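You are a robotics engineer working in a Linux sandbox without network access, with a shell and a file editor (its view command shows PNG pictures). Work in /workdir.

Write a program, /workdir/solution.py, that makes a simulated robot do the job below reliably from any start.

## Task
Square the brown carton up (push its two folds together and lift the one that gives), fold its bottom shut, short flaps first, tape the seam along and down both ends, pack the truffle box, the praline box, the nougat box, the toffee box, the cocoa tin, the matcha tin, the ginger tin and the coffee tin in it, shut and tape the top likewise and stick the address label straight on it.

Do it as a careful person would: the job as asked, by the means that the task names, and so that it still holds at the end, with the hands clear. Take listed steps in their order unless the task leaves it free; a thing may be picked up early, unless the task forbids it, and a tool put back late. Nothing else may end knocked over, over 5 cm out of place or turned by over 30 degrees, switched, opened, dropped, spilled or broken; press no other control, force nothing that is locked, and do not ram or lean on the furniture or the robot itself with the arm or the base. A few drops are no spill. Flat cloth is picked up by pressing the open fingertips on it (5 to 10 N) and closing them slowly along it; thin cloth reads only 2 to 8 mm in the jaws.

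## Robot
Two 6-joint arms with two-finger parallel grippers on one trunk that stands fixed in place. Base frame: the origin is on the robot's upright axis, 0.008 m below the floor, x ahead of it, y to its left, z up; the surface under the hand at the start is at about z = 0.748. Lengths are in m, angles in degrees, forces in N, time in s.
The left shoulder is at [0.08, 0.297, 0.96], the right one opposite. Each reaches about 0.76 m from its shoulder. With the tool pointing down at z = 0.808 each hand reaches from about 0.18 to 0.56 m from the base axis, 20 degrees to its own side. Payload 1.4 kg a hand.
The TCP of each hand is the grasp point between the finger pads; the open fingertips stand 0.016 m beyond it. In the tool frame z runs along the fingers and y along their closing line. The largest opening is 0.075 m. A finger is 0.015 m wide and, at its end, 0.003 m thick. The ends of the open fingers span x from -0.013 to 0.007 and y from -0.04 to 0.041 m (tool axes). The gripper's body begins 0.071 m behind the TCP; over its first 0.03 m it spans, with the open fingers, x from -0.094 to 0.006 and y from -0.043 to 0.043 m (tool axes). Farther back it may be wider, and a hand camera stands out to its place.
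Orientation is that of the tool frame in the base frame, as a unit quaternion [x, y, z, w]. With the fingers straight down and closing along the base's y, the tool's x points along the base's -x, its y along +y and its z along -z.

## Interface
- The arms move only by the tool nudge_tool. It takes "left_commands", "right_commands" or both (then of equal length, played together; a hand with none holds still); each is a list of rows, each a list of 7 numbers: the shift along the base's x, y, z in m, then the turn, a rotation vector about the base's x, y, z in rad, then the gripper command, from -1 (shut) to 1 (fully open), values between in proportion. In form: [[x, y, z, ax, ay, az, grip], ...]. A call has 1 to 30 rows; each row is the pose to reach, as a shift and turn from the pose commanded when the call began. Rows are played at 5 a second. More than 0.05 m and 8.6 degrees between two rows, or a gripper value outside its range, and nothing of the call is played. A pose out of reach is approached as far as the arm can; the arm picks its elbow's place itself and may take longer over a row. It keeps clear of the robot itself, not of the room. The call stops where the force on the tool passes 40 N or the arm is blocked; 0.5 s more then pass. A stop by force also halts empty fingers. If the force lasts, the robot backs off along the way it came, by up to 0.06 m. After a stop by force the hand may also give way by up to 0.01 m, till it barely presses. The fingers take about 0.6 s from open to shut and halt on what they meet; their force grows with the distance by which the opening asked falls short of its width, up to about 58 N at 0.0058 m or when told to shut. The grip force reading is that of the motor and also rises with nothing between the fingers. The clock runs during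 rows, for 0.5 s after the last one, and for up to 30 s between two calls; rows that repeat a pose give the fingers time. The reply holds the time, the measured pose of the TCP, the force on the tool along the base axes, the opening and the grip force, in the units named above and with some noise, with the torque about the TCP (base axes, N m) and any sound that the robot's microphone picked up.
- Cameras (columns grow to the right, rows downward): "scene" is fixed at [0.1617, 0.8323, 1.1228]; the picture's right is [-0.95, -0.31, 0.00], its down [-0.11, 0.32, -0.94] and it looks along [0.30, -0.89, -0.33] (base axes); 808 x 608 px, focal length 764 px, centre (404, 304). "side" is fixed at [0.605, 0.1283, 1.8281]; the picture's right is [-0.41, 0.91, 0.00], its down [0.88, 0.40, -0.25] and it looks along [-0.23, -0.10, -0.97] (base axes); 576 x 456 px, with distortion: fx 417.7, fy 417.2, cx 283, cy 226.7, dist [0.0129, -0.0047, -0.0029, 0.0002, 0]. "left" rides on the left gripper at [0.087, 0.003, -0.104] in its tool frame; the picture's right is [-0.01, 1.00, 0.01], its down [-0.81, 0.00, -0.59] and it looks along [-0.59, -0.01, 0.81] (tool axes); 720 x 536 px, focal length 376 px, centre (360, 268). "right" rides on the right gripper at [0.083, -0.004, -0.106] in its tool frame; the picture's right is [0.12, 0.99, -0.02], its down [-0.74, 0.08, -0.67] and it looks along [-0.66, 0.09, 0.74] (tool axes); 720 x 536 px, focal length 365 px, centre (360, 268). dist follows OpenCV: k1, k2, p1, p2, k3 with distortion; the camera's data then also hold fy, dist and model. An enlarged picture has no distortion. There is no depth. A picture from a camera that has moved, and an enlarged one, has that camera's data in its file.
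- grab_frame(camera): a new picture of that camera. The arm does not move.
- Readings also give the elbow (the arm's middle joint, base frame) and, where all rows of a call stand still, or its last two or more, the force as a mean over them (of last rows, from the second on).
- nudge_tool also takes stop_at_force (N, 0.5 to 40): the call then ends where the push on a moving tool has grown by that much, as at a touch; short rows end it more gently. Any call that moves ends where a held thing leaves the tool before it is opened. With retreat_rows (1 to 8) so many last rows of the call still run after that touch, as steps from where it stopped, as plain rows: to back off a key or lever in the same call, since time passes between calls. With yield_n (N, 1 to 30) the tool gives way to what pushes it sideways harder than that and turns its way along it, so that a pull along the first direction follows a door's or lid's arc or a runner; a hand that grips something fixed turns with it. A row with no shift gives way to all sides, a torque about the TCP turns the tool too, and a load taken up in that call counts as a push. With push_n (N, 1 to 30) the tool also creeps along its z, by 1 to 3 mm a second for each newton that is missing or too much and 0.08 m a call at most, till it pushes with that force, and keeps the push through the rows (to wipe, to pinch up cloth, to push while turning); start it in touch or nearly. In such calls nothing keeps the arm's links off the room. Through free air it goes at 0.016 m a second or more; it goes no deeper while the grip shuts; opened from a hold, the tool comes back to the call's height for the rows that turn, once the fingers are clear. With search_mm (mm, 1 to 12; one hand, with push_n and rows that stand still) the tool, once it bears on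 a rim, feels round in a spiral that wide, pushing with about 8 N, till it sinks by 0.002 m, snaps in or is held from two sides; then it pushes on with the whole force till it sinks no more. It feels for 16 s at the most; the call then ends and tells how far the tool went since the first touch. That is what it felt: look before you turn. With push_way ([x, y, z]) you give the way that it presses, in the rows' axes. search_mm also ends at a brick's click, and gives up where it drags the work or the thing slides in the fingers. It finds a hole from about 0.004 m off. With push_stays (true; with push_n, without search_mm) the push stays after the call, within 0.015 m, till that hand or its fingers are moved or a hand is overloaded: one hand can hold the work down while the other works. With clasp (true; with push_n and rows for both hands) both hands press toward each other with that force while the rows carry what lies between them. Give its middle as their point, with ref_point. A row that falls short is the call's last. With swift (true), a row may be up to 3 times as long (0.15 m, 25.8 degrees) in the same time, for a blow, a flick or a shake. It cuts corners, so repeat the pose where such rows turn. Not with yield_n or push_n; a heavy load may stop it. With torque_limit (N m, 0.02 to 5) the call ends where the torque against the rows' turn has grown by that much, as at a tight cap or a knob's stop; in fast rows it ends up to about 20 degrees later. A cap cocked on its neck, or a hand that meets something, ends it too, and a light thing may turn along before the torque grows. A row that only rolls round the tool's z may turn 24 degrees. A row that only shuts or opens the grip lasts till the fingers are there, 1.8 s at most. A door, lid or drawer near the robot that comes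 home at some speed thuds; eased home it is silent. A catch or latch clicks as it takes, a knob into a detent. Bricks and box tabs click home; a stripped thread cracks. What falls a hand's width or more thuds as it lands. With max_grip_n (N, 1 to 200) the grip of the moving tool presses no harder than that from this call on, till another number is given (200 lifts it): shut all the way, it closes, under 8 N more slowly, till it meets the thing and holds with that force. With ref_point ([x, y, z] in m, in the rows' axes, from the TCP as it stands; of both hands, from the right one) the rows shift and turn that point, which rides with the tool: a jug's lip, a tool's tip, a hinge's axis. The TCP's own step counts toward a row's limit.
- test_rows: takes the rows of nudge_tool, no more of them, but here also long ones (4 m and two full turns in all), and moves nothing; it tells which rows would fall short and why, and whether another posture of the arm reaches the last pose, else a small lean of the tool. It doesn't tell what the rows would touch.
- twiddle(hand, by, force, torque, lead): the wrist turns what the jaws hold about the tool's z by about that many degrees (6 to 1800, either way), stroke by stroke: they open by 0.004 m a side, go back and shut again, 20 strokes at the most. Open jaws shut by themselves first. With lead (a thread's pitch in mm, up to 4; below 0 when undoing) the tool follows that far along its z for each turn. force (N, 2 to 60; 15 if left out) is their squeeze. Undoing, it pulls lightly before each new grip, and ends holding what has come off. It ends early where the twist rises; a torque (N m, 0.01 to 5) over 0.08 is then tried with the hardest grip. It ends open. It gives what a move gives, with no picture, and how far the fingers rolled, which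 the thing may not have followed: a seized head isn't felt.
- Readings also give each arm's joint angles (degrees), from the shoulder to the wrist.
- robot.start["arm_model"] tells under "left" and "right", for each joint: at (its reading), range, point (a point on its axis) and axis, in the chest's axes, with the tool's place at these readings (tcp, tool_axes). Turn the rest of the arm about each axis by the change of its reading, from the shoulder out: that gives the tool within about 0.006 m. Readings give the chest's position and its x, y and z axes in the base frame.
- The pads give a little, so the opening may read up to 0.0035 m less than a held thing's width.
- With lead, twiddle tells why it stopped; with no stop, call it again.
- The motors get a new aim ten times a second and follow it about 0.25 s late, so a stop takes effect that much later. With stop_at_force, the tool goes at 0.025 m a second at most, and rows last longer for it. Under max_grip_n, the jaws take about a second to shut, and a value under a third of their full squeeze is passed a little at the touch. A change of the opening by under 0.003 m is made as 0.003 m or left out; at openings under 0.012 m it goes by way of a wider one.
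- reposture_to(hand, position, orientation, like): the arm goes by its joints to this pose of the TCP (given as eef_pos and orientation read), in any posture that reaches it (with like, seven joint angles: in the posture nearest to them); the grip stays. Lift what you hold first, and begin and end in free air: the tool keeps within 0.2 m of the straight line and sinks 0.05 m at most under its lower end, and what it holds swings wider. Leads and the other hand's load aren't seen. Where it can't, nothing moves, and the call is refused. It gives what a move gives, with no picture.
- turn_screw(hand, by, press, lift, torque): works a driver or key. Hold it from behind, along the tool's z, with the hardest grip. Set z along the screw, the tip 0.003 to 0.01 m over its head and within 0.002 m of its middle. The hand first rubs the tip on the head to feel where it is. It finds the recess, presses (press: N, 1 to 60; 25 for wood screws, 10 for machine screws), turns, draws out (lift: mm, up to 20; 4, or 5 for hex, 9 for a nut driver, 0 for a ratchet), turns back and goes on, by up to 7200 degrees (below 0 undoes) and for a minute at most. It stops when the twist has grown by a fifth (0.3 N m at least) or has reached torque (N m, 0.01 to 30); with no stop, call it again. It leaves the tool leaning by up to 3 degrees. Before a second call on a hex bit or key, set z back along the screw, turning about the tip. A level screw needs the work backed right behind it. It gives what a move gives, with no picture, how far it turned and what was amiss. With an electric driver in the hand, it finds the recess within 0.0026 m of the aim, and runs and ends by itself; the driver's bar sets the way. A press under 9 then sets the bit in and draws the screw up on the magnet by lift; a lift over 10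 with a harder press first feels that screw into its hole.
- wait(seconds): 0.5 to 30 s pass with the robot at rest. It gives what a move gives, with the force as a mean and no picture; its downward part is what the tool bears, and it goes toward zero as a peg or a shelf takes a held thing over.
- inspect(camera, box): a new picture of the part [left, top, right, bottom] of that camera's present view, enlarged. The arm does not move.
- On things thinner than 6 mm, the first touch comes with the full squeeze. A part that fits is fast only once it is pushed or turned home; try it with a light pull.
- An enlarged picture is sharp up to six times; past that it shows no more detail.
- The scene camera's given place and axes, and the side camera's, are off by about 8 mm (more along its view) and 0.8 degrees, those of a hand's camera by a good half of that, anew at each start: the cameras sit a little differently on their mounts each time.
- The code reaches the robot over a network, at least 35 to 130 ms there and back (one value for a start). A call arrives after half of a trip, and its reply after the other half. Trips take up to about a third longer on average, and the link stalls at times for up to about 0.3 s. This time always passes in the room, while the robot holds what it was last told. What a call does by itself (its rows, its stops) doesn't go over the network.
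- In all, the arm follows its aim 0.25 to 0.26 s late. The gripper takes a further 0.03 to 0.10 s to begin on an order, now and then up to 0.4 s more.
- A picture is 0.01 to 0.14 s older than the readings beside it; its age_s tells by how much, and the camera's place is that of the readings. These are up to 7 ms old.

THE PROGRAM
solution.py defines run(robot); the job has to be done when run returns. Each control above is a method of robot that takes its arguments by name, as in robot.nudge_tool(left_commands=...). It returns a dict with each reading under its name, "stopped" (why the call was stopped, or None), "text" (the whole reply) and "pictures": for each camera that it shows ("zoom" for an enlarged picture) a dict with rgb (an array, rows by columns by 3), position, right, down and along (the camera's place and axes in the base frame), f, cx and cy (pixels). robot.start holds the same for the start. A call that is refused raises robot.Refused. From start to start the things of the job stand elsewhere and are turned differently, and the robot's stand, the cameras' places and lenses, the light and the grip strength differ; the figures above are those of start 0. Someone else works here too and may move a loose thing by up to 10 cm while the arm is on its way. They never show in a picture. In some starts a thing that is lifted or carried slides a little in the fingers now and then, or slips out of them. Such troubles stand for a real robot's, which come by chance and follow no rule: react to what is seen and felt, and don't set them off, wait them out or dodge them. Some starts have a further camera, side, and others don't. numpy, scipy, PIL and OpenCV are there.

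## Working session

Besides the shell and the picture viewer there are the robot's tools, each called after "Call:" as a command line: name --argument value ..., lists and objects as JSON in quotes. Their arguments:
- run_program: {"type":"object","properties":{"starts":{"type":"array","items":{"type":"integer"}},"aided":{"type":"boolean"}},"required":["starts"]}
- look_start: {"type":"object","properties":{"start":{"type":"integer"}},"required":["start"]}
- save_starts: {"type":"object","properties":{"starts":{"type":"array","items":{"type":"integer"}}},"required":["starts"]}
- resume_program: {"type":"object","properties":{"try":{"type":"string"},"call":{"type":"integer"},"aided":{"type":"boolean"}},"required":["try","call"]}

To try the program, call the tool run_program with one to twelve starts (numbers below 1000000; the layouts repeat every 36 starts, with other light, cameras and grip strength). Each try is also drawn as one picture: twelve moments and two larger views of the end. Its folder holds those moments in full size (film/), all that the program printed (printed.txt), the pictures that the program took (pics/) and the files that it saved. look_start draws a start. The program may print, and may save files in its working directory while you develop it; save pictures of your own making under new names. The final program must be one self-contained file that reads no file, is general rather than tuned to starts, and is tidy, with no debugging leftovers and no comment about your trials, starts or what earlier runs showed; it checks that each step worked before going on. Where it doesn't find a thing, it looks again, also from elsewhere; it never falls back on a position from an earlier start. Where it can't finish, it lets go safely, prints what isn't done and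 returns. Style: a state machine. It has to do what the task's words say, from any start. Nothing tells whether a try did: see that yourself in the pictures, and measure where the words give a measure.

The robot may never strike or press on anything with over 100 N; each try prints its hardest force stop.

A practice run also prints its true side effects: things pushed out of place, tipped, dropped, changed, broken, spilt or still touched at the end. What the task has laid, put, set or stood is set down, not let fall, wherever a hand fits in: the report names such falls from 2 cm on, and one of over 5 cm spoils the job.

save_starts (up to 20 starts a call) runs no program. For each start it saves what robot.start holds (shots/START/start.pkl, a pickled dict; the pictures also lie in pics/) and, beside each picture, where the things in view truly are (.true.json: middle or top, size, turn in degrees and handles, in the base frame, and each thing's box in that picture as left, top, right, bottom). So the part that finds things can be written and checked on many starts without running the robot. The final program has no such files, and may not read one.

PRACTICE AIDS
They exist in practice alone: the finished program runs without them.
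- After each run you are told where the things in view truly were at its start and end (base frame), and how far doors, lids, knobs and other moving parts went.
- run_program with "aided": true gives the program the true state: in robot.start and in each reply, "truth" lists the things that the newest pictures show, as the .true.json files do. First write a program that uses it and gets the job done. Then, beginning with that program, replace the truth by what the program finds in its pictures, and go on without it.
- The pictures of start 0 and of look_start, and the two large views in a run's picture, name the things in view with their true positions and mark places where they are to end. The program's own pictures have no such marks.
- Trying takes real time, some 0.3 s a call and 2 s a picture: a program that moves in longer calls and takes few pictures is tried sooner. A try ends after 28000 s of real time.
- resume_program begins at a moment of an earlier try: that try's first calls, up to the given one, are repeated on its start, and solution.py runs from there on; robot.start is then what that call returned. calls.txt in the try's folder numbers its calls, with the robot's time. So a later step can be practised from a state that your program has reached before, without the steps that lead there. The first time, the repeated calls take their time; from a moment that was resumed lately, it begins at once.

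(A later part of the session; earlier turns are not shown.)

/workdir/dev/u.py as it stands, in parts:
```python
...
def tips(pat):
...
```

```bash
cd /workdir; cat dev/spy.py; cat dev/tr.sh dev/lg.sh; grep -n "^def " dev/u.py; sed -n '/^def tips/,/^def /p' dev/u.py
```

```text
# ================================================================ development layer
import glob, io, os, pickle, time, traceback
np.set_printoptions(precision=3, suppress=True, linewidth=170)


def dumps(x):
    class P(pickle.Pickler):
        def persistent_id(s, o):
            if isinstance(o, type) and globals().get(o.__name__) is o and o.__name__ != 'Counter':
                return o.__name__
            if isinstance(o, np.ndarray) and o.dtype == np.uint8 and o.ndim == 3 and o.size > 1e6:
                return cv2.imencode('.jpg', o, [cv2.IMWRITE_JPEG_QUALITY, 97])[1].tobytes()
            if isinstance(o, Colour):
                return next((k for k in ('BROWN', 'RED', 'AMBER', 'NAVY', 'DARK', 'WHITE', 'CREAM') if globals()[k] is o), None)
    f = io.BytesIO(); P(f, 4).dump(x); return f.getvalue()


def load(path):
    class U(pickle.Unpickler):
        def persistent_load(s, k): return cv2.imdecode(np.frombuffer(k, np.uint8), 1) if isinstance(k, bytes) else globals()[k]
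    return U(open(path, 'rb')).load()


shout = print
if '__file__' not in globals() or 'dev' not in __file__:
    def print(*a, **k): shout(*a, file=open('log.txt', 'a'))


def mm(v): return '(' + ','.join('%.0f' % (k * 1e3) for k in v) + ')'


Thing.upset = False


class Spy(Job):
    LOUD, doubts, unknown = (), 0, []

    def __init__(s, robot):
        s.n, s.truth, s.G, s.t, s.cpu = 0, {}, Pose(), 0, time.process_time()
        s.note(robot.start)
        super().__init__(robot)

    def note(s, r):
        s.t = r.get('time', s.t)
        s.truth.update({t['name']: dict(t, n=s.n) for t in r.get('truth') or []})

    def call(s, name, **k):
        s.n += 1
        r = super().call(name, **k); s.note(r)
        if name == 'nudge_tool':
            s.extra += [l for l in r['text'].split('\n') if not (l.startswith(('left_', 'right_', 'chest', 'time', 'stops so far')) or 'joints allow' in l)]
            open('truths.pkl', 'ab').write(pickle.dumps((s.n, s.truth, [(a.q, a.width, a.force, a.nominal.solve(Pose(a.command.p + k[a.name + '_commands'][-1][:3], Rotation.from_rotvec(k[a.name + '_commands'][-1][3:6]).as_matrix() @ a.command.R))[0] + a.errors[:6] if a.name + '_commands' in k else None, a.bias) for a in s.arms])))
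        return r

    def play(s, rows, **k):
        s.extra = []
        stopped = super().play(rows, **k)
        who = [f.name for f in traceback.extract_stack()[:-1] if f.name not in ('play', 'go', 'call', 'follow', 'move', 'approach')][-2:]
        line = '#%d %.0fs %s ' % (s.n, s.t, '.'.join(who)) + ' '.join(
            '%s%s e%s F%s w%.0f' % (a.name[0], mm(a.pose @ a.aim.at - Z * (s.table.z if s.table else 0)), mm(-a.lag()), mm(a.force / 1e3), a.width * 1e3)
            for a in rows) + ' | ' + s.carton_truth() + (' !! %s %s' % (stopped or '', s.extra) if s.extra or stopped else '')
        open('trace.txt', 'a').write(line + '\n')
        if stopped or any('rip' not in e for e in s.extra): print('  !!', s.n, '.'.join(who), stopped, [e[:90] for e in s.extra])
        return stopped

    def true_carton(s):
        T, c = s.truth, s.carton
        if c is None or 'brown carton back wall' not in T: return None
        middle = s.G @ ((vec(*T['brown carton']['centre']) + T['brown carton back wall']['centre']) / 2)
        flaps = [t for k, t in T.items() if k.endswith('flap')]
        yaw = c.pose.yaw + wrap(T['brown carton']['yaw'] + s.G.yaw - c.pose.yaw, 180)
        c = c.placed(vec(*middle[:2], s.table.z), yaw, c.lying)
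        near = {k: min(flaps, key=lambda t: norm(s.G @ vec(*t['pivot']) - c.hinge(k)[0].p)) for k in c.folds}
        return middle, yaw, T['brown carton']['tilt'], T['brown carton left wall']['now'], {k: t['now'] for k, t in near.items()}, near

    def carton_truth(s):
        try:
            middle, yaw, tilt, corner, folds, _ = s.true_carton()
            return 'T%s y%.0f t%.0f c%.0f f%s' % (mm(middle - Z * s.table.z), yaw, tilt, corner, '/'.join('%.0f' % f for f in folds.values())) + '?' * (s.n - min(s.truth[k]['n'] for k in ('brown carton', 'brown carton back wall', 'brown carton left wall')) > 3)
        except Exception:
            return ''

    def look(s, arm=None):
        view = super().look(arm); view.name = '%d%s' % (s.n, arm.name[0] if arm else 's')
        d = dict(view.__dict__, rgb=cv2.imencode('.png', view.rgb, [cv2.IMWRITE_PNG_COMPRESSION, 1])[1], arm=arm and arm.name)
        os.makedirs('v', exist_ok=True); open('v/%s.pkl' % view.name, 'wb').write(dumps((d, s.truth)))
        return view

    def calibrate(s):
        views = super().calibrate()
        t = s.truth.get('brown carton')
        if t:
            s.G = flat(s.carton.foot, s.carton.pose.yaw) @ flat((vec(*t['centre']) + s.truth['brown carton back wall']['centre']) / 2 * (1, 1, 0) + Z * t['foot_top_z'][0], t['yaw']).inv()
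            print('gauge', mm(s.G @ s.carton.foot - s.carton.foot), '%.1f' % s.G.yaw)
        return views

    def true_pose(s, thing):
        t = s.truth.get({'tape gun': 'red tape gun', 'label feeder': 'address label'}.get(thing.name, thing.name))
        return t and flat(s.G @ vec(*t['centre']), t.get('yaw', 0) + s.G.yaw + 90 * (thing is s.feeder))

    def compare(s, thing, limit=0):
        t = s.true_pose(thing)
        if t and thing.pose:
            d, a = (thing.pose.p - t.p)[:2], 0 if isinstance(thing, Tin) else wrap(thing.pose.yaw - t.yaw, 90 if isinstance(thing, Box) else 360)
            if norm(d) > limit or abs(a) > limit * 1e3: print('  #%d %s off %s %.0f' % (s.n, thing.name, mm(d), a))

    def find(s, thing, views, allowed=True):
        r = super().find(thing, views, allowed)
        if allowed is True: s.compare(thing, .008) if r else print('  not found', thing.name)
        return r

    def review_goods(s):
        was = [g.pose for g in s.goods]; r = super().review_goods()
        for g, p in zip(s.goods, was):
            if g.pose is not p: print('  #%d MOVED %s by %s' % (s.n, g.name, mm(g.pose.p - p.p))); s.compare(g)
        return r

    def confirm(s, thing, arm):
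        try: return super().confirm(thing, arm)
        finally: s.compare(thing, .004)

    def fit_carton(s, views, guess, *a, **k):
        r = super().fit_carton(views, guess, *a, **k)
        open('fits.pkl', 'ab').write(dumps(([v.name for v in views], guess, s.table.z, s.G, s.truth, s.state)))
        s.fitted = max(getattr(s, 'fitted', (0, 0, 0)), (s.n, *r[:2]), key=lambda k: k[:2])
        return r

    def seen(s, tag):
        _, share, c = s.fitted
        print('  #%d %s %.2f %s y%.0f %s c%.0f f%s | %s' % (s.n, tag, share, mm(c.middle - Z * s.table.z), c.pose.yaw, 'LY' if c.lying else 'UP', c.corner,
                                                          '/'.join('%.0f' % f for f in c.folds.values()), s.carton_truth()))

    def see_carton(s, *others):
        try: return super().see_carton(*others)
        finally: s.seen('see')

    def confirm_carton(s, *a, **k):
        try: return super().confirm_carton(*a, **k)
        except Trouble:
            s.seen('CONF'); raise

    def see_roller(s):
        r = super().see_roller(); print('  #%d slip' % s.n, mm(s.right.grip @ r - Gun.ROLLER)); return r

    def bare_spots(s):
        r = super().bare_spots(); print('  #%d bare %d facing %.2f' % (s.n, r, unit(s.right.pose @ s.mounts[s.right].p - s.carton.hinge('right')[0].p) @ s.carton.pose.R[:, 0])); return r

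    def course(s):
        print('  places', [mm(p.foot[:2]) + '%.0f' % p.pose.yaw for p in s.places]); return super().course()

    def step(s):
        was = s.state
        super().step(); s.keep()
        print('= %s -> %s #%d %.0fs cpu%.0f' % (was, s.state, s.n, s.t, time.process_time() - s.cpu), flush=True)
        if UNTIL(s): s.state = None

    def keep(s):
        robot, s.robot = s.robot, None
        open('s%d.pkl' % s.n, 'wb').write(dumps(s)); s.robot = robot
        open('index.txt', 'a').write('%d %.2f %.4f %.4f\n' % (s.n, s.t, *s.left.read_pose.p[:2]))


def resumed(robot):
    r = robot.start
    for path in sorted(glob.glob('/workdir/runs/*/index.txt'), reverse=True):
        for l in open(path):
            n, t, x, y = map(float, l.split())
            if abs(t - r["time"]) < 25 and abs(x - r["left_eef_pos"][0]) + abs(y - r["left_eef_pos"][1]) < .03 and n in np.atleast_1d(RESUME):
                job = load(os.path.dirname(path) + '/s%d.pkl' % n); job.robot, job.cpu = robot, time.process_time(); job.note(r); job.heard = []
                for a in job.arms:
                    was = a.read_pose; a.read(r)
                    if norm(was.p - a.read_pose.p) > .003: a.restart(); a.adrift = True
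                print('resumed', path[14:-10], n)
                return job
    raise Exception('no state %s %s' % (r['time'], r['left_eef_pos']))


def run(robot):
    job = resumed(robot) if robot.start['time'] > 1 else Spy(robot)
    HOOK(job)
    try: job.run()
    except Exception as e:
        print(traceback.format_exc()); shout('CRASH', repr(e))
    shout('done', job.done, dict(job.failures), job.n)


def HOOK(job): pass
def UNTIL(job): return False
RESUME = 0
#!/bin/sh
# tr.sh run from to   (repeats of the carton's truth and of the caller are left out)
awk -v a=$2 -v b=$3 '{n=substr($1,2)+0} n>=a && n<=b' /workdir/runs/$1/trace.txt | python3 -c "
import sys,re
last=who=None
for l in sys.stdin:
    head,_,rest=l.rstrip().partition(' | '); t,_,x=rest.partition(' !! '); n,_,w,h=head.split(' ',3)
    h=re.sub(r'-0([,)])',r'0\1',h).replace('(',' ').replace(')','')
    print(n,'' if w==who else w.split('.')[-1],h,'' if t==last else '|'+t,re.sub(r'[\[\]\x27]|heard: |,? ?stops so far: .','',x)[:40]); last,who=t,w
"
#!/bin/sh
# lg.sh run [starts]: anomalies in the logs
r=$1; shift
for d in $(if [ $# -gt 0 ]; then for s in $@; do echo /workdir/runs/${r}_start$s; done; else ls -d /workdir/runs/${r}_start*; fi); do echo "--- ${d##*/}"; python3 - $d/log.txt <<'PY'
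import sys,re
L=open(sys.argv[1]).read().split('\n')
for i,l in enumerate(L):
    if not l or l.startswith(('=','gauge','  places','Not done')) or re.search(r"None \[('heard: (snap|rip)',? ?)+\]",l): continue
    if 'crease' in l and 'held thing left' in l: continue
    m=re.search(r' off \((-?\d+),(-?\d+)\) (-?\d+)',l)
    if m and max(abs(int(k)) for k in m.groups())<8: continue
    m=re.search(r'see (\S+) \((-?\d+),(-?\d+),\d+\) y(-?\d+) .. c(\d+).*T\((-?\d+),(-?\d+),\d+\) y(-?\d+) t-?\d+ c(\d+)',l)
    if m:
        s,x,y,a,c,X,Y,A,C=map(float,m.groups())
        if s>1.1 and (l.endswith('?') or max(abs(x-X),abs(y-Y))<7 and abs(a-A)<3 and abs(c-C)<5): continue
    n='' if l[0]==' ' else next((re.search(r'#\d+',k).group()+' ' for k in L[i:] if k.startswith('=')),'')
    print(n+l.strip().replace('; the commanded pose is now the measured one','')[:170])
PY
done
7:def start_of(n): return pickle.load(open(f'/workdir/shots/{n}/start.pkl','rb'))
8:def arms_of(n):
10:def survey_views(n, arms, names=None, run='059'):
17:def truth_of(n): return pickle.load(open(f'/workdir/runs/059_start{n}/truth.pkl','rb'))
18:def grid(ims, cols, path='/tmp/g.png'):
22:def drawn(found, w=400, crop=False):
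31:def show(fits, cols=3, w=500, crop=False):
33:def calibrated(n):
41:def state(run,n=None):
43:def view(run,name):
45:def why(arm,pose,blocks,opening=.045,hand=None):
49:def unfolded(v,c,px=2000):
57:def truths(run):
62:def inside(run, calls, n0=None):
74:def labels(run, a, b):
81:def stows(run):
93:def fits_of(run):
100:def cfit(views,guess,z):
104:def jumps(run):
118:def bends(run,side):
132:def packed(run,n):
135:def placings(run):
146:def tape_checks(pat):
152:def end_patch(job,views,side,px=1100):
156:def true_c(job,truth,guess):
158:def sightings(pat):
165:def refit(run,n,pose,folds,F={}):
173:def cropped(v,c,w=400):
176:def bend_calls(pat):
184:def shoves(pat):
201:def gun_offsets(pat):
214:def tips(pat):
def tips(pat):
    for r in sorted(glob.glob('/workdir/runs/%s_start*'%pat)):
        run=r.split('/')[-1].replace('start','')
        try: T=truths(run)
        except Exception: continue
        L=[l for l in open(r+'/trace.txt') if 'turn_over.tip_over' in l]; seen=[l for l in open(r+'/log.txt') if ' see ' in l]
        N=[int(l.split()[0][1:]) for l in L]
        for n,l in zip(N,L):
            if any(0<n-k<4 for k in N): continue
            job=state(run); c=flat((0,0,0),float(re.search(r' y(-?\d+)',l)[1])); out=''
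            for a,x in zip(job.arms,T[n][1]):
                R=c.R.T@a.chain.pose(x[0]).R; out+=' n%s u%s'%((R.T@X*a.side).round(2),(R.T@Z).round(2))
            nx=next(k for k in seen if int(k.split()[0][1:])>n)
            print(run,*re.findall(r'e(\([-\d,]+\))',l),out.replace('0.','.').replace('  ',' '),' '.join(nx.split()[2:6]))
```

```bash
cd /workdir; dev/q <<'E'
from u import *
tips('10[25]')
E
dev/tr.sh 105_start44 422 436; dev/tr.sh 105_start46 446 462; dev/tr.sh 105_start36 400 470 | grep -A3 tip_over
```

```text
102_36 (-4,-6,11) (-4,5,0)  n[-.28 .02 .96] u[-.72 .66 -.22] n[ .59 -.42 .69] u[ .81 .32 -.49] 1.19 (447,-145,131) y-60 UP
102_36 (1,-2,10) (-6,8,-1)  n[-.3 -.09 .95] u[-.87 .43 -.23] n[.45 .72 .52] u[-.53 .69 -.49] 1.15 (454,-86,83) y-60 LY
102_37 (-5,-5,8) (-4,3,-1)  n[-.28 .09 .95] u[-.53 .82 -.24] n[ .46 -.55 .7 ] u[ .86 .1 -.49] 1.15 (519,-135,83) y-76 LY
102_39 (-2,-4,8) (-4,5,-0)  n[-.29 -.05 .96] u[-.86 .45 -.24] n[ .68 -.26 .69] u[ .7  .52 -.49] 1.17 (462,-147,83) y-75 LY
102_41 (-2,-5,8) (-4,3,-2)  n[-.27 .1  .96] u[-.53 .82 -.24] n[ .46 -.57 .69] u[ .86 .1 -.49] 1.18 (522,-128,84) y-68 LY
102_42 (-2,-4,10) (-3,4,-2)  n[-.3  .  .95] u[-.72 .65 -.23] n[ .47 -.55 .7 ] u[ .86 .11 -.49] 1.17 (521,-128,83) y-66 LY
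102_45 (-1,-5,10) (-4,7,-0)  n[-.28 .08 .96] u[-.53 .82 -.22] n[-.29 .65 .7 ] u[-.87 .12 -.48] 1.15 (486,-120,83) y-67 LY
102_47 (-2,-4,10) (-4,5,-2)  n[-.27 .09 .96] u[-.53 .82 -.23] n[ .44 -.56 .7 ] u[ .87 .09 -.48] 1.10 (484,-122,83) y-72 LY
102_50 (-2,-6,9) (-5,7,0)  n[-.28 .08 .96] u[-.53 .82 -.23] n[ .67 -.24 .7 ] u[ .7  .52 -.49] 1.26 (475,-137,129) y-78 UP
102_50 (-3,-6,9) (-5,6,0)  n[-.3 -.07 .95] u[-.86 .45 -.24] n[ .59 -.4  .7 ] u[ .81 .32 -.49] 1.14 (502,-126,83) y-82 LY
102_51 (-1,-6,10) (-5,7,-3)  n[-.27 -.05 .96] u[-.86 .45 -.23] n[ .45 -.56 .69] u[ .87 .09 -.49] 1.11 (548,-97,83) y-67 LY
105_36 (-3,-5,8) (-5,5,-1)  n[-.29 .02 .96] u[-.72 .65 -.23] n[ .46 -.56 .69] u[ .86 .1 -.5 ] 1.14 (456,-132,83) y-73 LY
105_40 (-3,-5,11) (-3,5,0)  n[-.26 .09 .96] u[-.52 .82 -.22] n[ .68 -.26 .69] u[ .7  .52 -.49] 1.26 (421,-128,130) y-79 UP
105_40 (-5,-5,6) (-4,5,1)  n[-.28 .04 .96] u[-.72 .65 -.24] n[ .59 -.43 .68] u[ .81 .33 -.49] 1.21 (458,-138,84) y-80 LY
105_41 (-4,-4,7) (-3,5,-1)  n[-.28 .09 .96] u[-.53 .82 -.23] n[.26 .67 .69] u[-.52 .7 -.49] 1.17 (459,-158,84) y-74 LY
105_42 (-3,-5,7) (-1,4,-2)  n[-.29 -.06 .96] u[-.86 .44 -.24] n[.44 .58 .69] u[-.32 .82 -.49] 1.19 (463,-132,83) y-74 LY
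105_43 (-1,-2,7) (-3,5,-2)  n[-.29 .09 .95] u[-.52 .82 -.24] n[ .58 -.42 .69] u[ .81 .33 -.49] 1.15 (462,-130,84) y-78 LY
105_44 (-3,-5,11) (-5,5,-1)  n[-.29 -.06 .96] u[-.86 .45 -.23] n[ .67 -.25 .7 ] u[ .7  .52 -.49] 1.06 (398,-136,55) y-48 UP
105_46 (-2,-5,10) (-4,5,-0)  n[-.28 .09 .96] u[-.52 .82 -.22] n[ .57 -.42 .71] u[ .82 .31 -.48] 0.81 (403,-62,54) y-1 UP
105_47 (-1,-4,10) (-4,5,-3)  n[-.29 -.08 .95] u[-.86 .45 -.22] n[ .46 -.55 .7 ] u[ .87 .09 -.49] 1.05 (458,-123,84) y-76 LY
105_48 (-4,-4,8) (-3,4,-1)  n[-.3  .01 .95] u[-.72 .65 -.23] n[ .68 -.24 .69] u[ .69 .52 -.5 ] 1.17 (459,-130,83) y-77 LY
105_49 (-4,-4,4) (-4,6,-0)  n[-.3 -.07 .95] u[-.86 .45 -.24] n[ .47 -.53 .7 ] u[ .86 .11 -.5 ] 1.14 (519,-158,83) y-78 LY
105_52 (-1,-4,10) (-6,4,-3)  n[-.3 -.08 .95] u[-.86 .45 -.23] n[ .58 -.42 .7 ] u[ .81 .32 -.49] 1.21 (466,-126,84) y-73 LY
105_53 (-2,-4,7) (-4,4,1)  n[-.29 -.05 .96] u[-.86 .45 -.23] n[ .68 -.25 .68] u[ .69 .52 -.5 ] 1.16 (457,-131,84) y-76 LY
#424 travel l 339,-6,151 e -1,0,0 F 3,1,-3 w0 r 418,-283,153 e 0,1,0 F 0,0,1 w0 |T(426,-130,131) y-74 t90 c88 f96/91/90/90 
#428 tip_over l 337,-36,169 e -3,-5,11 F -2,6,-1 w0 r 402,-253,158 e -5,5,-1 F 2,-6,-1 w0 |T(427,-129,131) y-74 t90 c88 f96/91/90/90? 
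#429  l 446,-29,170 e -6,-22,32 F 0,0,2 w0 r 505,-208,151 e -13,26,13 F 0,-1,1 w0 |T(406,-119,131) y-48 t90 c88 f-0/91/0/90? 
#430  l 444,16,137 e -1,-1,-1 F 1,-2,-1 w0 r 527,-258,140 e 1,1,2 F 5,-3,-1 w0  
#431 travel l 408,75,257 e -1,2,-2 F -5,0,-2 w75 r 335,-251,246 e 2,2,-1 F 1,-1,1 w75 |T(402,-140,131) y-48 t90 c88 f-0/91/0/90 
#435 travel r 470,-226,194 e -2,0,1 F -2,0,-1 w45 l 287,455,245 e -1,-1,1 F -1,-1,-3 w75 |T(402,-140,131) y-48 t90 c88 f-0/91/90/90 
#436 settle r 472,-225,192 e 0,0,-1 F -2,-1,0 w45  
#447 travel l 346,-4,151 e 2,-1,-1 F 0,1,0 w0 r 415,-279,151 e 0,2,0 F 1,0,0 w0 |T(430,-126,132) y-75 t90 c88 f90/91/90/90 
#448 settle l 343,-3,150 e -1,-1,-2 F 2,0,0 w0 r 416,-281,149 e 0,0,-2 F 0,2,0 w0  
#452 tip_over l 342,-32,168 e -2,-5,10 F -2,6,-2 w0 r 402,-250,158 e -4,5,0 F 2,-5,-1 w0 |T(430,-126,132) y-75 t90 c88 f90/91/90/90? 
#453  l 450,-36,192 e -4,-28,54 F -2,2,5 w0 r 511,-213,184 e -6,23,46 F 1,0,7 w0 |T(424,-124,132) y-76 t90 c88 f90/1/0/90? 
#454  l 460,5,191 e 12,-11,53 F 1,0,4 w0 r 525,-260,141 e 1,0,3 F -5,4,0 w0 |T(428,-109,141) y-75 t85 c88 f-1/1/0/90? 
#456 travel l 426,23,230 e 4,0,-1 F -6,1,-4 w75 r 328,-233,258 e 1,0,1 F 0,0,0 w75 |T(402,-85,125) y2 t88 c88 f0/90/0/-1? 
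#460  l 333,157,229 e 3,0,-2 F 2,0,1 w75 r 249,-211,229 e 0,-1,-1 F 1,0,2 w75 |T(402,-85,125) y2 t88 c88 f1/1/1/-1? 
#440 tip_over l 311,-34,166 e -3,-5,8 F -3,6,0 w0 r 372,-252,157 e -5,5,-1 F 2,-6,-1 w0 |T(402,-129,131) y-74 t90 c88 f94/91/90/90? 
#442  l 452,-17,146 e -2,-9,8 F -2,5,0 w0 r 516,-232,143 e -1,5,5 F 2,-6,0 w0 |T(469,-121,148) y-73 t179 c88 f0/0/0/90? 
#443  l 447,11,137 e -1,-6,-1 F 2,-1,-1 w0 r 524,-259,138 e 0,1,0 F -2,1,2 w0 |T(469,-121,148) y-73 t180 c88 f0/0/0/90? 
#444 travel l 392,84,237 e 4,3,-6 F 0,1,-1 w74 r 332,-230,263 e 2,0,0 F 1,0,0 w74 |T(469,-121,148) y-73 t180 c88 f0/0/0/1? 
```

```bash
cd /workdir; cat src/1_core.py | sed -n 100,315p
```

```text
def twist(x):
    return Pose(x[:3], expm(x[3:]))


def flat(p, yaw):
    return Pose(p, rot(Z, yaw))


# ---------------------------------------------------------------- kinematics

TIP = vec(-.003, 0, .016)
STIFFNESS = vec(80, 80, 80, 10, 10, 10)


def tip_at(point, R, tip=TIP):
    return Pose(point - R @ tip, R)


def hand_balls(opening):
    """Balls (x, y, z, radius) that fill the gripper, in tool axes."""
    balls = []
    for z, xs, out, r in ((.011, (-.008, .002), .002, .005), (0, (-.009, .001), .003, .007),
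                          (-.018, (-.022, -.002), .005, .010), (-.038, (-.048, -.026, -.005), .008, .013),
                          (-.058, (-.082, -.055, -.03, -.007), .011, .014)):
        balls += [(x, s * (opening / 2 + out), z, r) for x in xs for s in (1, -1)]
    balls += [(x, y, -.086, .023) for x in (-.075, -.044, -.013) for y in (-.024, .024)]
    balls += [(-.044, 0, -.125, .04), (-.044, 0, -.166, .042), (.095, 0, -.118, .019)]
    balls += [(x, 0, -.125, .009) for x in (.01, .03, .05, .07)]
    return np.array(balls)


class Chain:
    """One arm: base yaw, three pitch joints, wrist yaw and roll."""
    USED = [0, 1, 3, 4, 5, 6]
    LEVEL = np.radians([0, 0, 90, 0, 90, 0])

    def __init__(self, model, chest):
        used = self.USED
        self.limits = np.radians(model['range'])[used]
        self.zero = np.radians(model['at'])[used]
        self.points = chest @ np.array(model['point'])[used]
        self.axes = np.array([unit(chest.R @ model['axis'][i]) for i in used])
        self.tool = chest @ Pose(model['tcp'], Rotation.from_matrix(np.array(model['tool_axes']).T).as_matrix())
        self.tool, self.points, self.axes = self.joints(self.LEVEL)
        self.zero = self.LEVEL
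        base, shoulder, elbow, pitch, yaw, roll = self.points
        self.base, self.shoulder = base, shoulder
        self.upper, self.fore, self.neck = norm(elbow - shoulder), norm(pitch - elbow), yaw[0] - pitch[0]
        self.bend = math.atan2(pitch[2] - elbow[2], pitch[0] - elbow[0])
        centre = vec(yaw[0], roll[1], roll[2])
        self.wrist = self.tool.inv() @ centre
        self.sign = np.sign([self.axes[0, 2], 1, 1, 1, self.axes[4, 2], self.axes[5, 0]])
        links = [(1, shoulder + (elbow - shoulder) * s, .048) for s in (0, .25, .5, .75, 1)]
        links += [(2, pitch - X * d, .04) for d in (0, .05, .1, .15, .2)]
        links += [(3, centre + Z * .055, .04), (3, (pitch + centre) / 2 + Z * .035, .036)]
        self.link, self.link_ball = [k[0] for k in links], np.array([[*k[1], k[2]] for k in links])

    def frames(self, Q):
        """Turn and shift of each link for rows of joint angles."""
        R, t, out = np.eye(3)[None], np.zeros((1, 3)), []
        for axis, point, a in zip(self.axes, self.points, (np.atleast_2d(Q) - self.zero).T):
            K = np.array([[0, -axis[2], axis[1]], [axis[2], 0, -axis[0]], [-axis[1], axis[0], 0]])
            step = np.eye(3) + np.sin(a)[:, None, None] * K + (1 - np.cos(a))[:, None, None] * (K @ K)
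            t = t + (R @ (point - step @ point)[..., None])[..., 0]
            R = R @ step
            out.append((R, t))
        return out

    def joints(self, q):
        links = [Pose(t[0], R[0]) for R, t in self.frames(q)]
        return (links[-1] @ self.tool, np.array([k @ p for k, p in zip(links, self.points)]),
                np.array([k.R @ a for k, a in zip(links, self.axes)]))

    def pose(self, q):
        R, t = self.frames(q)[-1]
        return Pose(t[0], R[0]) @ self.tool

    def balls(self, Q, hand):
        """Centres (rows, balls, 3) and radii of the arm's balls, then of the given ones of the hand."""
        links = self.frames(Q)
        arm = np.stack([links[i][0] @ b[:3] + links[i][1] for i, b in zip(self.link, self.link_ball)], 1)
        R, t = links[-1]
        tool = (self.tool @ hand[:, :3]) @ R.transpose(0, 2, 1) + t[:, None]
        return np.concatenate([arm, tool], 1), np.r_[self.link_ball[:, 3], hand[:, 3]]

    def solve_all(self, P, R):
        """Joint angles for rows of tool places and axes, and their margins in degrees (below 0: out of reach)."""
        w = P + R @ self.wrist - self.base
        turn = np.arctan2(w[:, 1], w[:, 0])
        c, s = np.cos(turn), np.sin(turn)
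        yaw = np.arcsin(np.clip(c * R[:, 1, 2] - s * R[:, 0, 2], -1, 1))
        pitch = (np.arctan2(-R[:, 2, 2], c * R[:, 0, 2] + s * R[:, 1, 2]) + np.pi / 2) % (2 * np.pi) - np.pi / 2
        roll = np.arctan2(c * R[:, 1, 0] - s * R[:, 0, 0], c * R[:, 1, 1] - s * R[:, 0, 1])
        a = np.hypot(w[:, 0], w[:, 1]) - (self.shoulder[0] - self.base[0]) - self.neck * np.cos(pitch)
        b = w[:, 2] - (self.shoulder[2] - self.base[2]) + self.neck * np.sin(pitch)
        d = np.hypot(a, b)
        elbow = np.arccos(np.clip((d * d - self.upper ** 2 - self.fore ** 2) / (2 * self.upper * self.fore), -1, 1))
        lift = np.arctan2(a, b) - np.arctan2(self.fore * np.sin(elbow), self.upper + self.fore * np.cos(elbow))
        elbow += self.bend - np.pi / 2
        Q = self.LEVEL + self.sign * np.column_stack([turn, lift, elbow, pitch - lift - elbow, yaw, roll])
        margin = np.degrees(np.minimum(Q - self.limits[:, 0], self.limits[:, 1] - Q).min(1))
        return Q, np.minimum(margin, (self.upper + self.fore - d) * 1000)

    def solve(self, pose):
        Q, margin = self.solve_all(pose.p[None], pose.R[None])
        return Q[0], margin[0]

    def strain(self, q, forces):
        """How far the soft joints give while the arm exerts (force, point) pairs."""
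        _, points, axes = self.joints(q)
        return sum(np.sum(axes * np.cross(at - points, force), 1) for force, at in forces) / STIFFNESS


# ---------------------------------------------------------------- room and paths

class Block:
    """An obstacle: a box with a pose and half sizes."""

    def __init__(self, pose, half):
        self.pose, self.half = pose, np.array(half, float)

    def distance(self, points):
        x, y, z = np.moveaxis(np.abs((points - self.pose.p) @ self.pose.R) - self.half, -1, 0)
        return np.sqrt(sum(np.maximum(d, 0) ** 2 for d in (x, y, z))) + np.minimum(np.maximum(np.maximum(x, y), z), 0)


ROBOT = [Block(Pose(middle), half) for middle, half in (
    ((.02, 0, .62), (.135, .49, .275)), ((.06, .3, .94), (.055, .06, .05)), ((.06, -.3, .94), (.055, .06, .05)),
    ((-.03, 0, 1.2), (.035, .04, .5)), ((-.03, 0, 1.56), (.12, .12, .1)))]


def gap_between(a, b):
    """Least gap between two sets of balls, row by row."""
    squares = (a[0] ** 2).sum(2)[:, :, None] + (b[0] ** 2).sum(2)[:, None] - 2 * a[0] @ b[0].swapaxes(1, 2)
    return (np.sqrt(np.abs(squares)) - a[1][:, None] - b[1]).reshape(len(squares), -1).min(1)


class Space:
    """The room as one arm has it, with its hand's balls and the other arm's. The robot keeps its body clear of open fingers."""
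    OPEN_FINGERS = hand_balls(.075)[[4, 5, 10, 11, 18, 19, 24, 25]] + (0, 0, 0, .012)

    def __init__(self, chain, hand, blocks, other=None):
        self.chain, self.hand, self.blocks, self.other = chain, np.vstack([hand, self.OPEN_FINGERS]), ROBOT + list(blocks), other
        self.slack = np.r_[np.full(len(chain.link), .008), np.clip(np.linalg.norm(self.hand[:, :3], axis=1) * .05, 0, .008)]
        self.middles, self.spans = np.array([(b.pose.p, np.abs(b.pose.R) @ b.half) for b in self.blocks]).swapaxes(0, 1)

    def gaps(self, Q):
        """The least gap in each posture, as far as it is under 0.03 m."""
        centres, radii = self.chain.balls(Q, self.hand)
        centres, radii, own = centres[:, 2:], (radii + self.slack)[2:], len(self.chain.link) - 2
        low, high = centres.min(0), centres.max(0)
        middle, span = (low + high) / 2, (high - low) / 2 + radii[:, None] + .03
        real = -len(self.OPEN_FINGERS)
        gap = np.minimum(.03, .02 + gap_between((centres[:, :3], radii[:3]), (centres[:, own:real], radii[own:real])))
        close = (np.abs(middle - self.middles[:, None]) < span + self.spans[:, None]).all(2)
        close[:, 0] = close[len(ROBOT):, real:] = False
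        for block, near in zip(self.blocks, close):
            if near.any():
                gap = np.minimum(gap, (block.distance(centres[:, near]) - radii[near]).min(1))
        if self.other is not None:
            close = (np.abs(middle - self.other[0][0, :, None]) < span + self.other[1][:, None, None]).all(2)
            close[:, real:] = False
            if close.any():
                near, theirs = close.any(0), close.any(1)
                gap = np.minimum(gap, gap_between((centres[:, near], radii[near]), (self.other[0][:, theirs], self.other[1][theirs])))
        return gap

    def route(self, q0, q1, margin=.02, shunned=()):
        """Joint way points from q0 to q1, round the shunned blocks if that can be. Near its ends the way may be as tight as they are."""
        ends, spaces = np.array([q0, q1]), [self] + ([Space(self.chain, self.hand, shunned)] if shunned else [])
        tights = [np.minimum(space.gaps(ends) - .001, margin) for space in spaces]

        def free(a, b):
            Q = np.linspace(a, b, int(np.abs(b - a).max() / .025) + 2)
            wider = np.maximum(np.abs(Q[:, None] - ends).max(2) - .03, 0) * .03
            return all((space.gaps(Q) >= np.minimum((tight + wider).min(1), margin)).all() for space, tight in zip(spaces, tights))

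        if free(q0, q1):
            return [q0, q1]
        rng = np.random.default_rng(0)
        low = np.maximum(self.chain.limits[:, 0] + .1, ends.min(0) - .8)
        high = np.minimum(self.chain.limits[:, 1] - .1, ends.max(0) + .8)
        low[2] = max(low[2], .5)
        trees = [[(q0, None)], [(q1, None)]]
        for i in range(500 if shunned else 2000):
            tree, other = trees[i % 2], trees[1 - i % 2]
            aim = rng.uniform(low, high)
            near = min(tree, key=lambda node: norm(node[0] - aim))
            new = near[0] + (aim - near[0]) * min(1, rng.uniform(.15, .7) / norm(aim - near[0]))
            if not free(near[0], new):
                continue
            tree.append((new, near))
            meet = min(other, key=lambda node: norm(node[0] - new))
            if free(new, meet[0]):
                halves = [[], []]
                for half, node in ((halves[i % 2], tree[-1]), (halves[1 - i % 2], meet)):
                    while node:
                        half.append(node[0])
                        node = node[1]
                return shortened(halves[0][::-1] + halves[1], free, rng)
        return self.route(q0, q1, margin if shunned else margin / 2) if margin > .008 else None


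def shortened(way, free, rng):
    for _ in range(60):
        if len(way) < 3:
            break
        i, j = sorted(rng.choice(len(way) - 1, 2, replace=False))
        a, b = (way[k] + (way[k + 1] - way[k]) * rng.uniform() for k in (i, j))
        if free(way[i], way[j + 1]):
            way = way[:i + 1] + way[j + 1:]
        elif free(a, b):
            way = way[:i + 1] + [a, b] + way[j + 1:]
    return way
```

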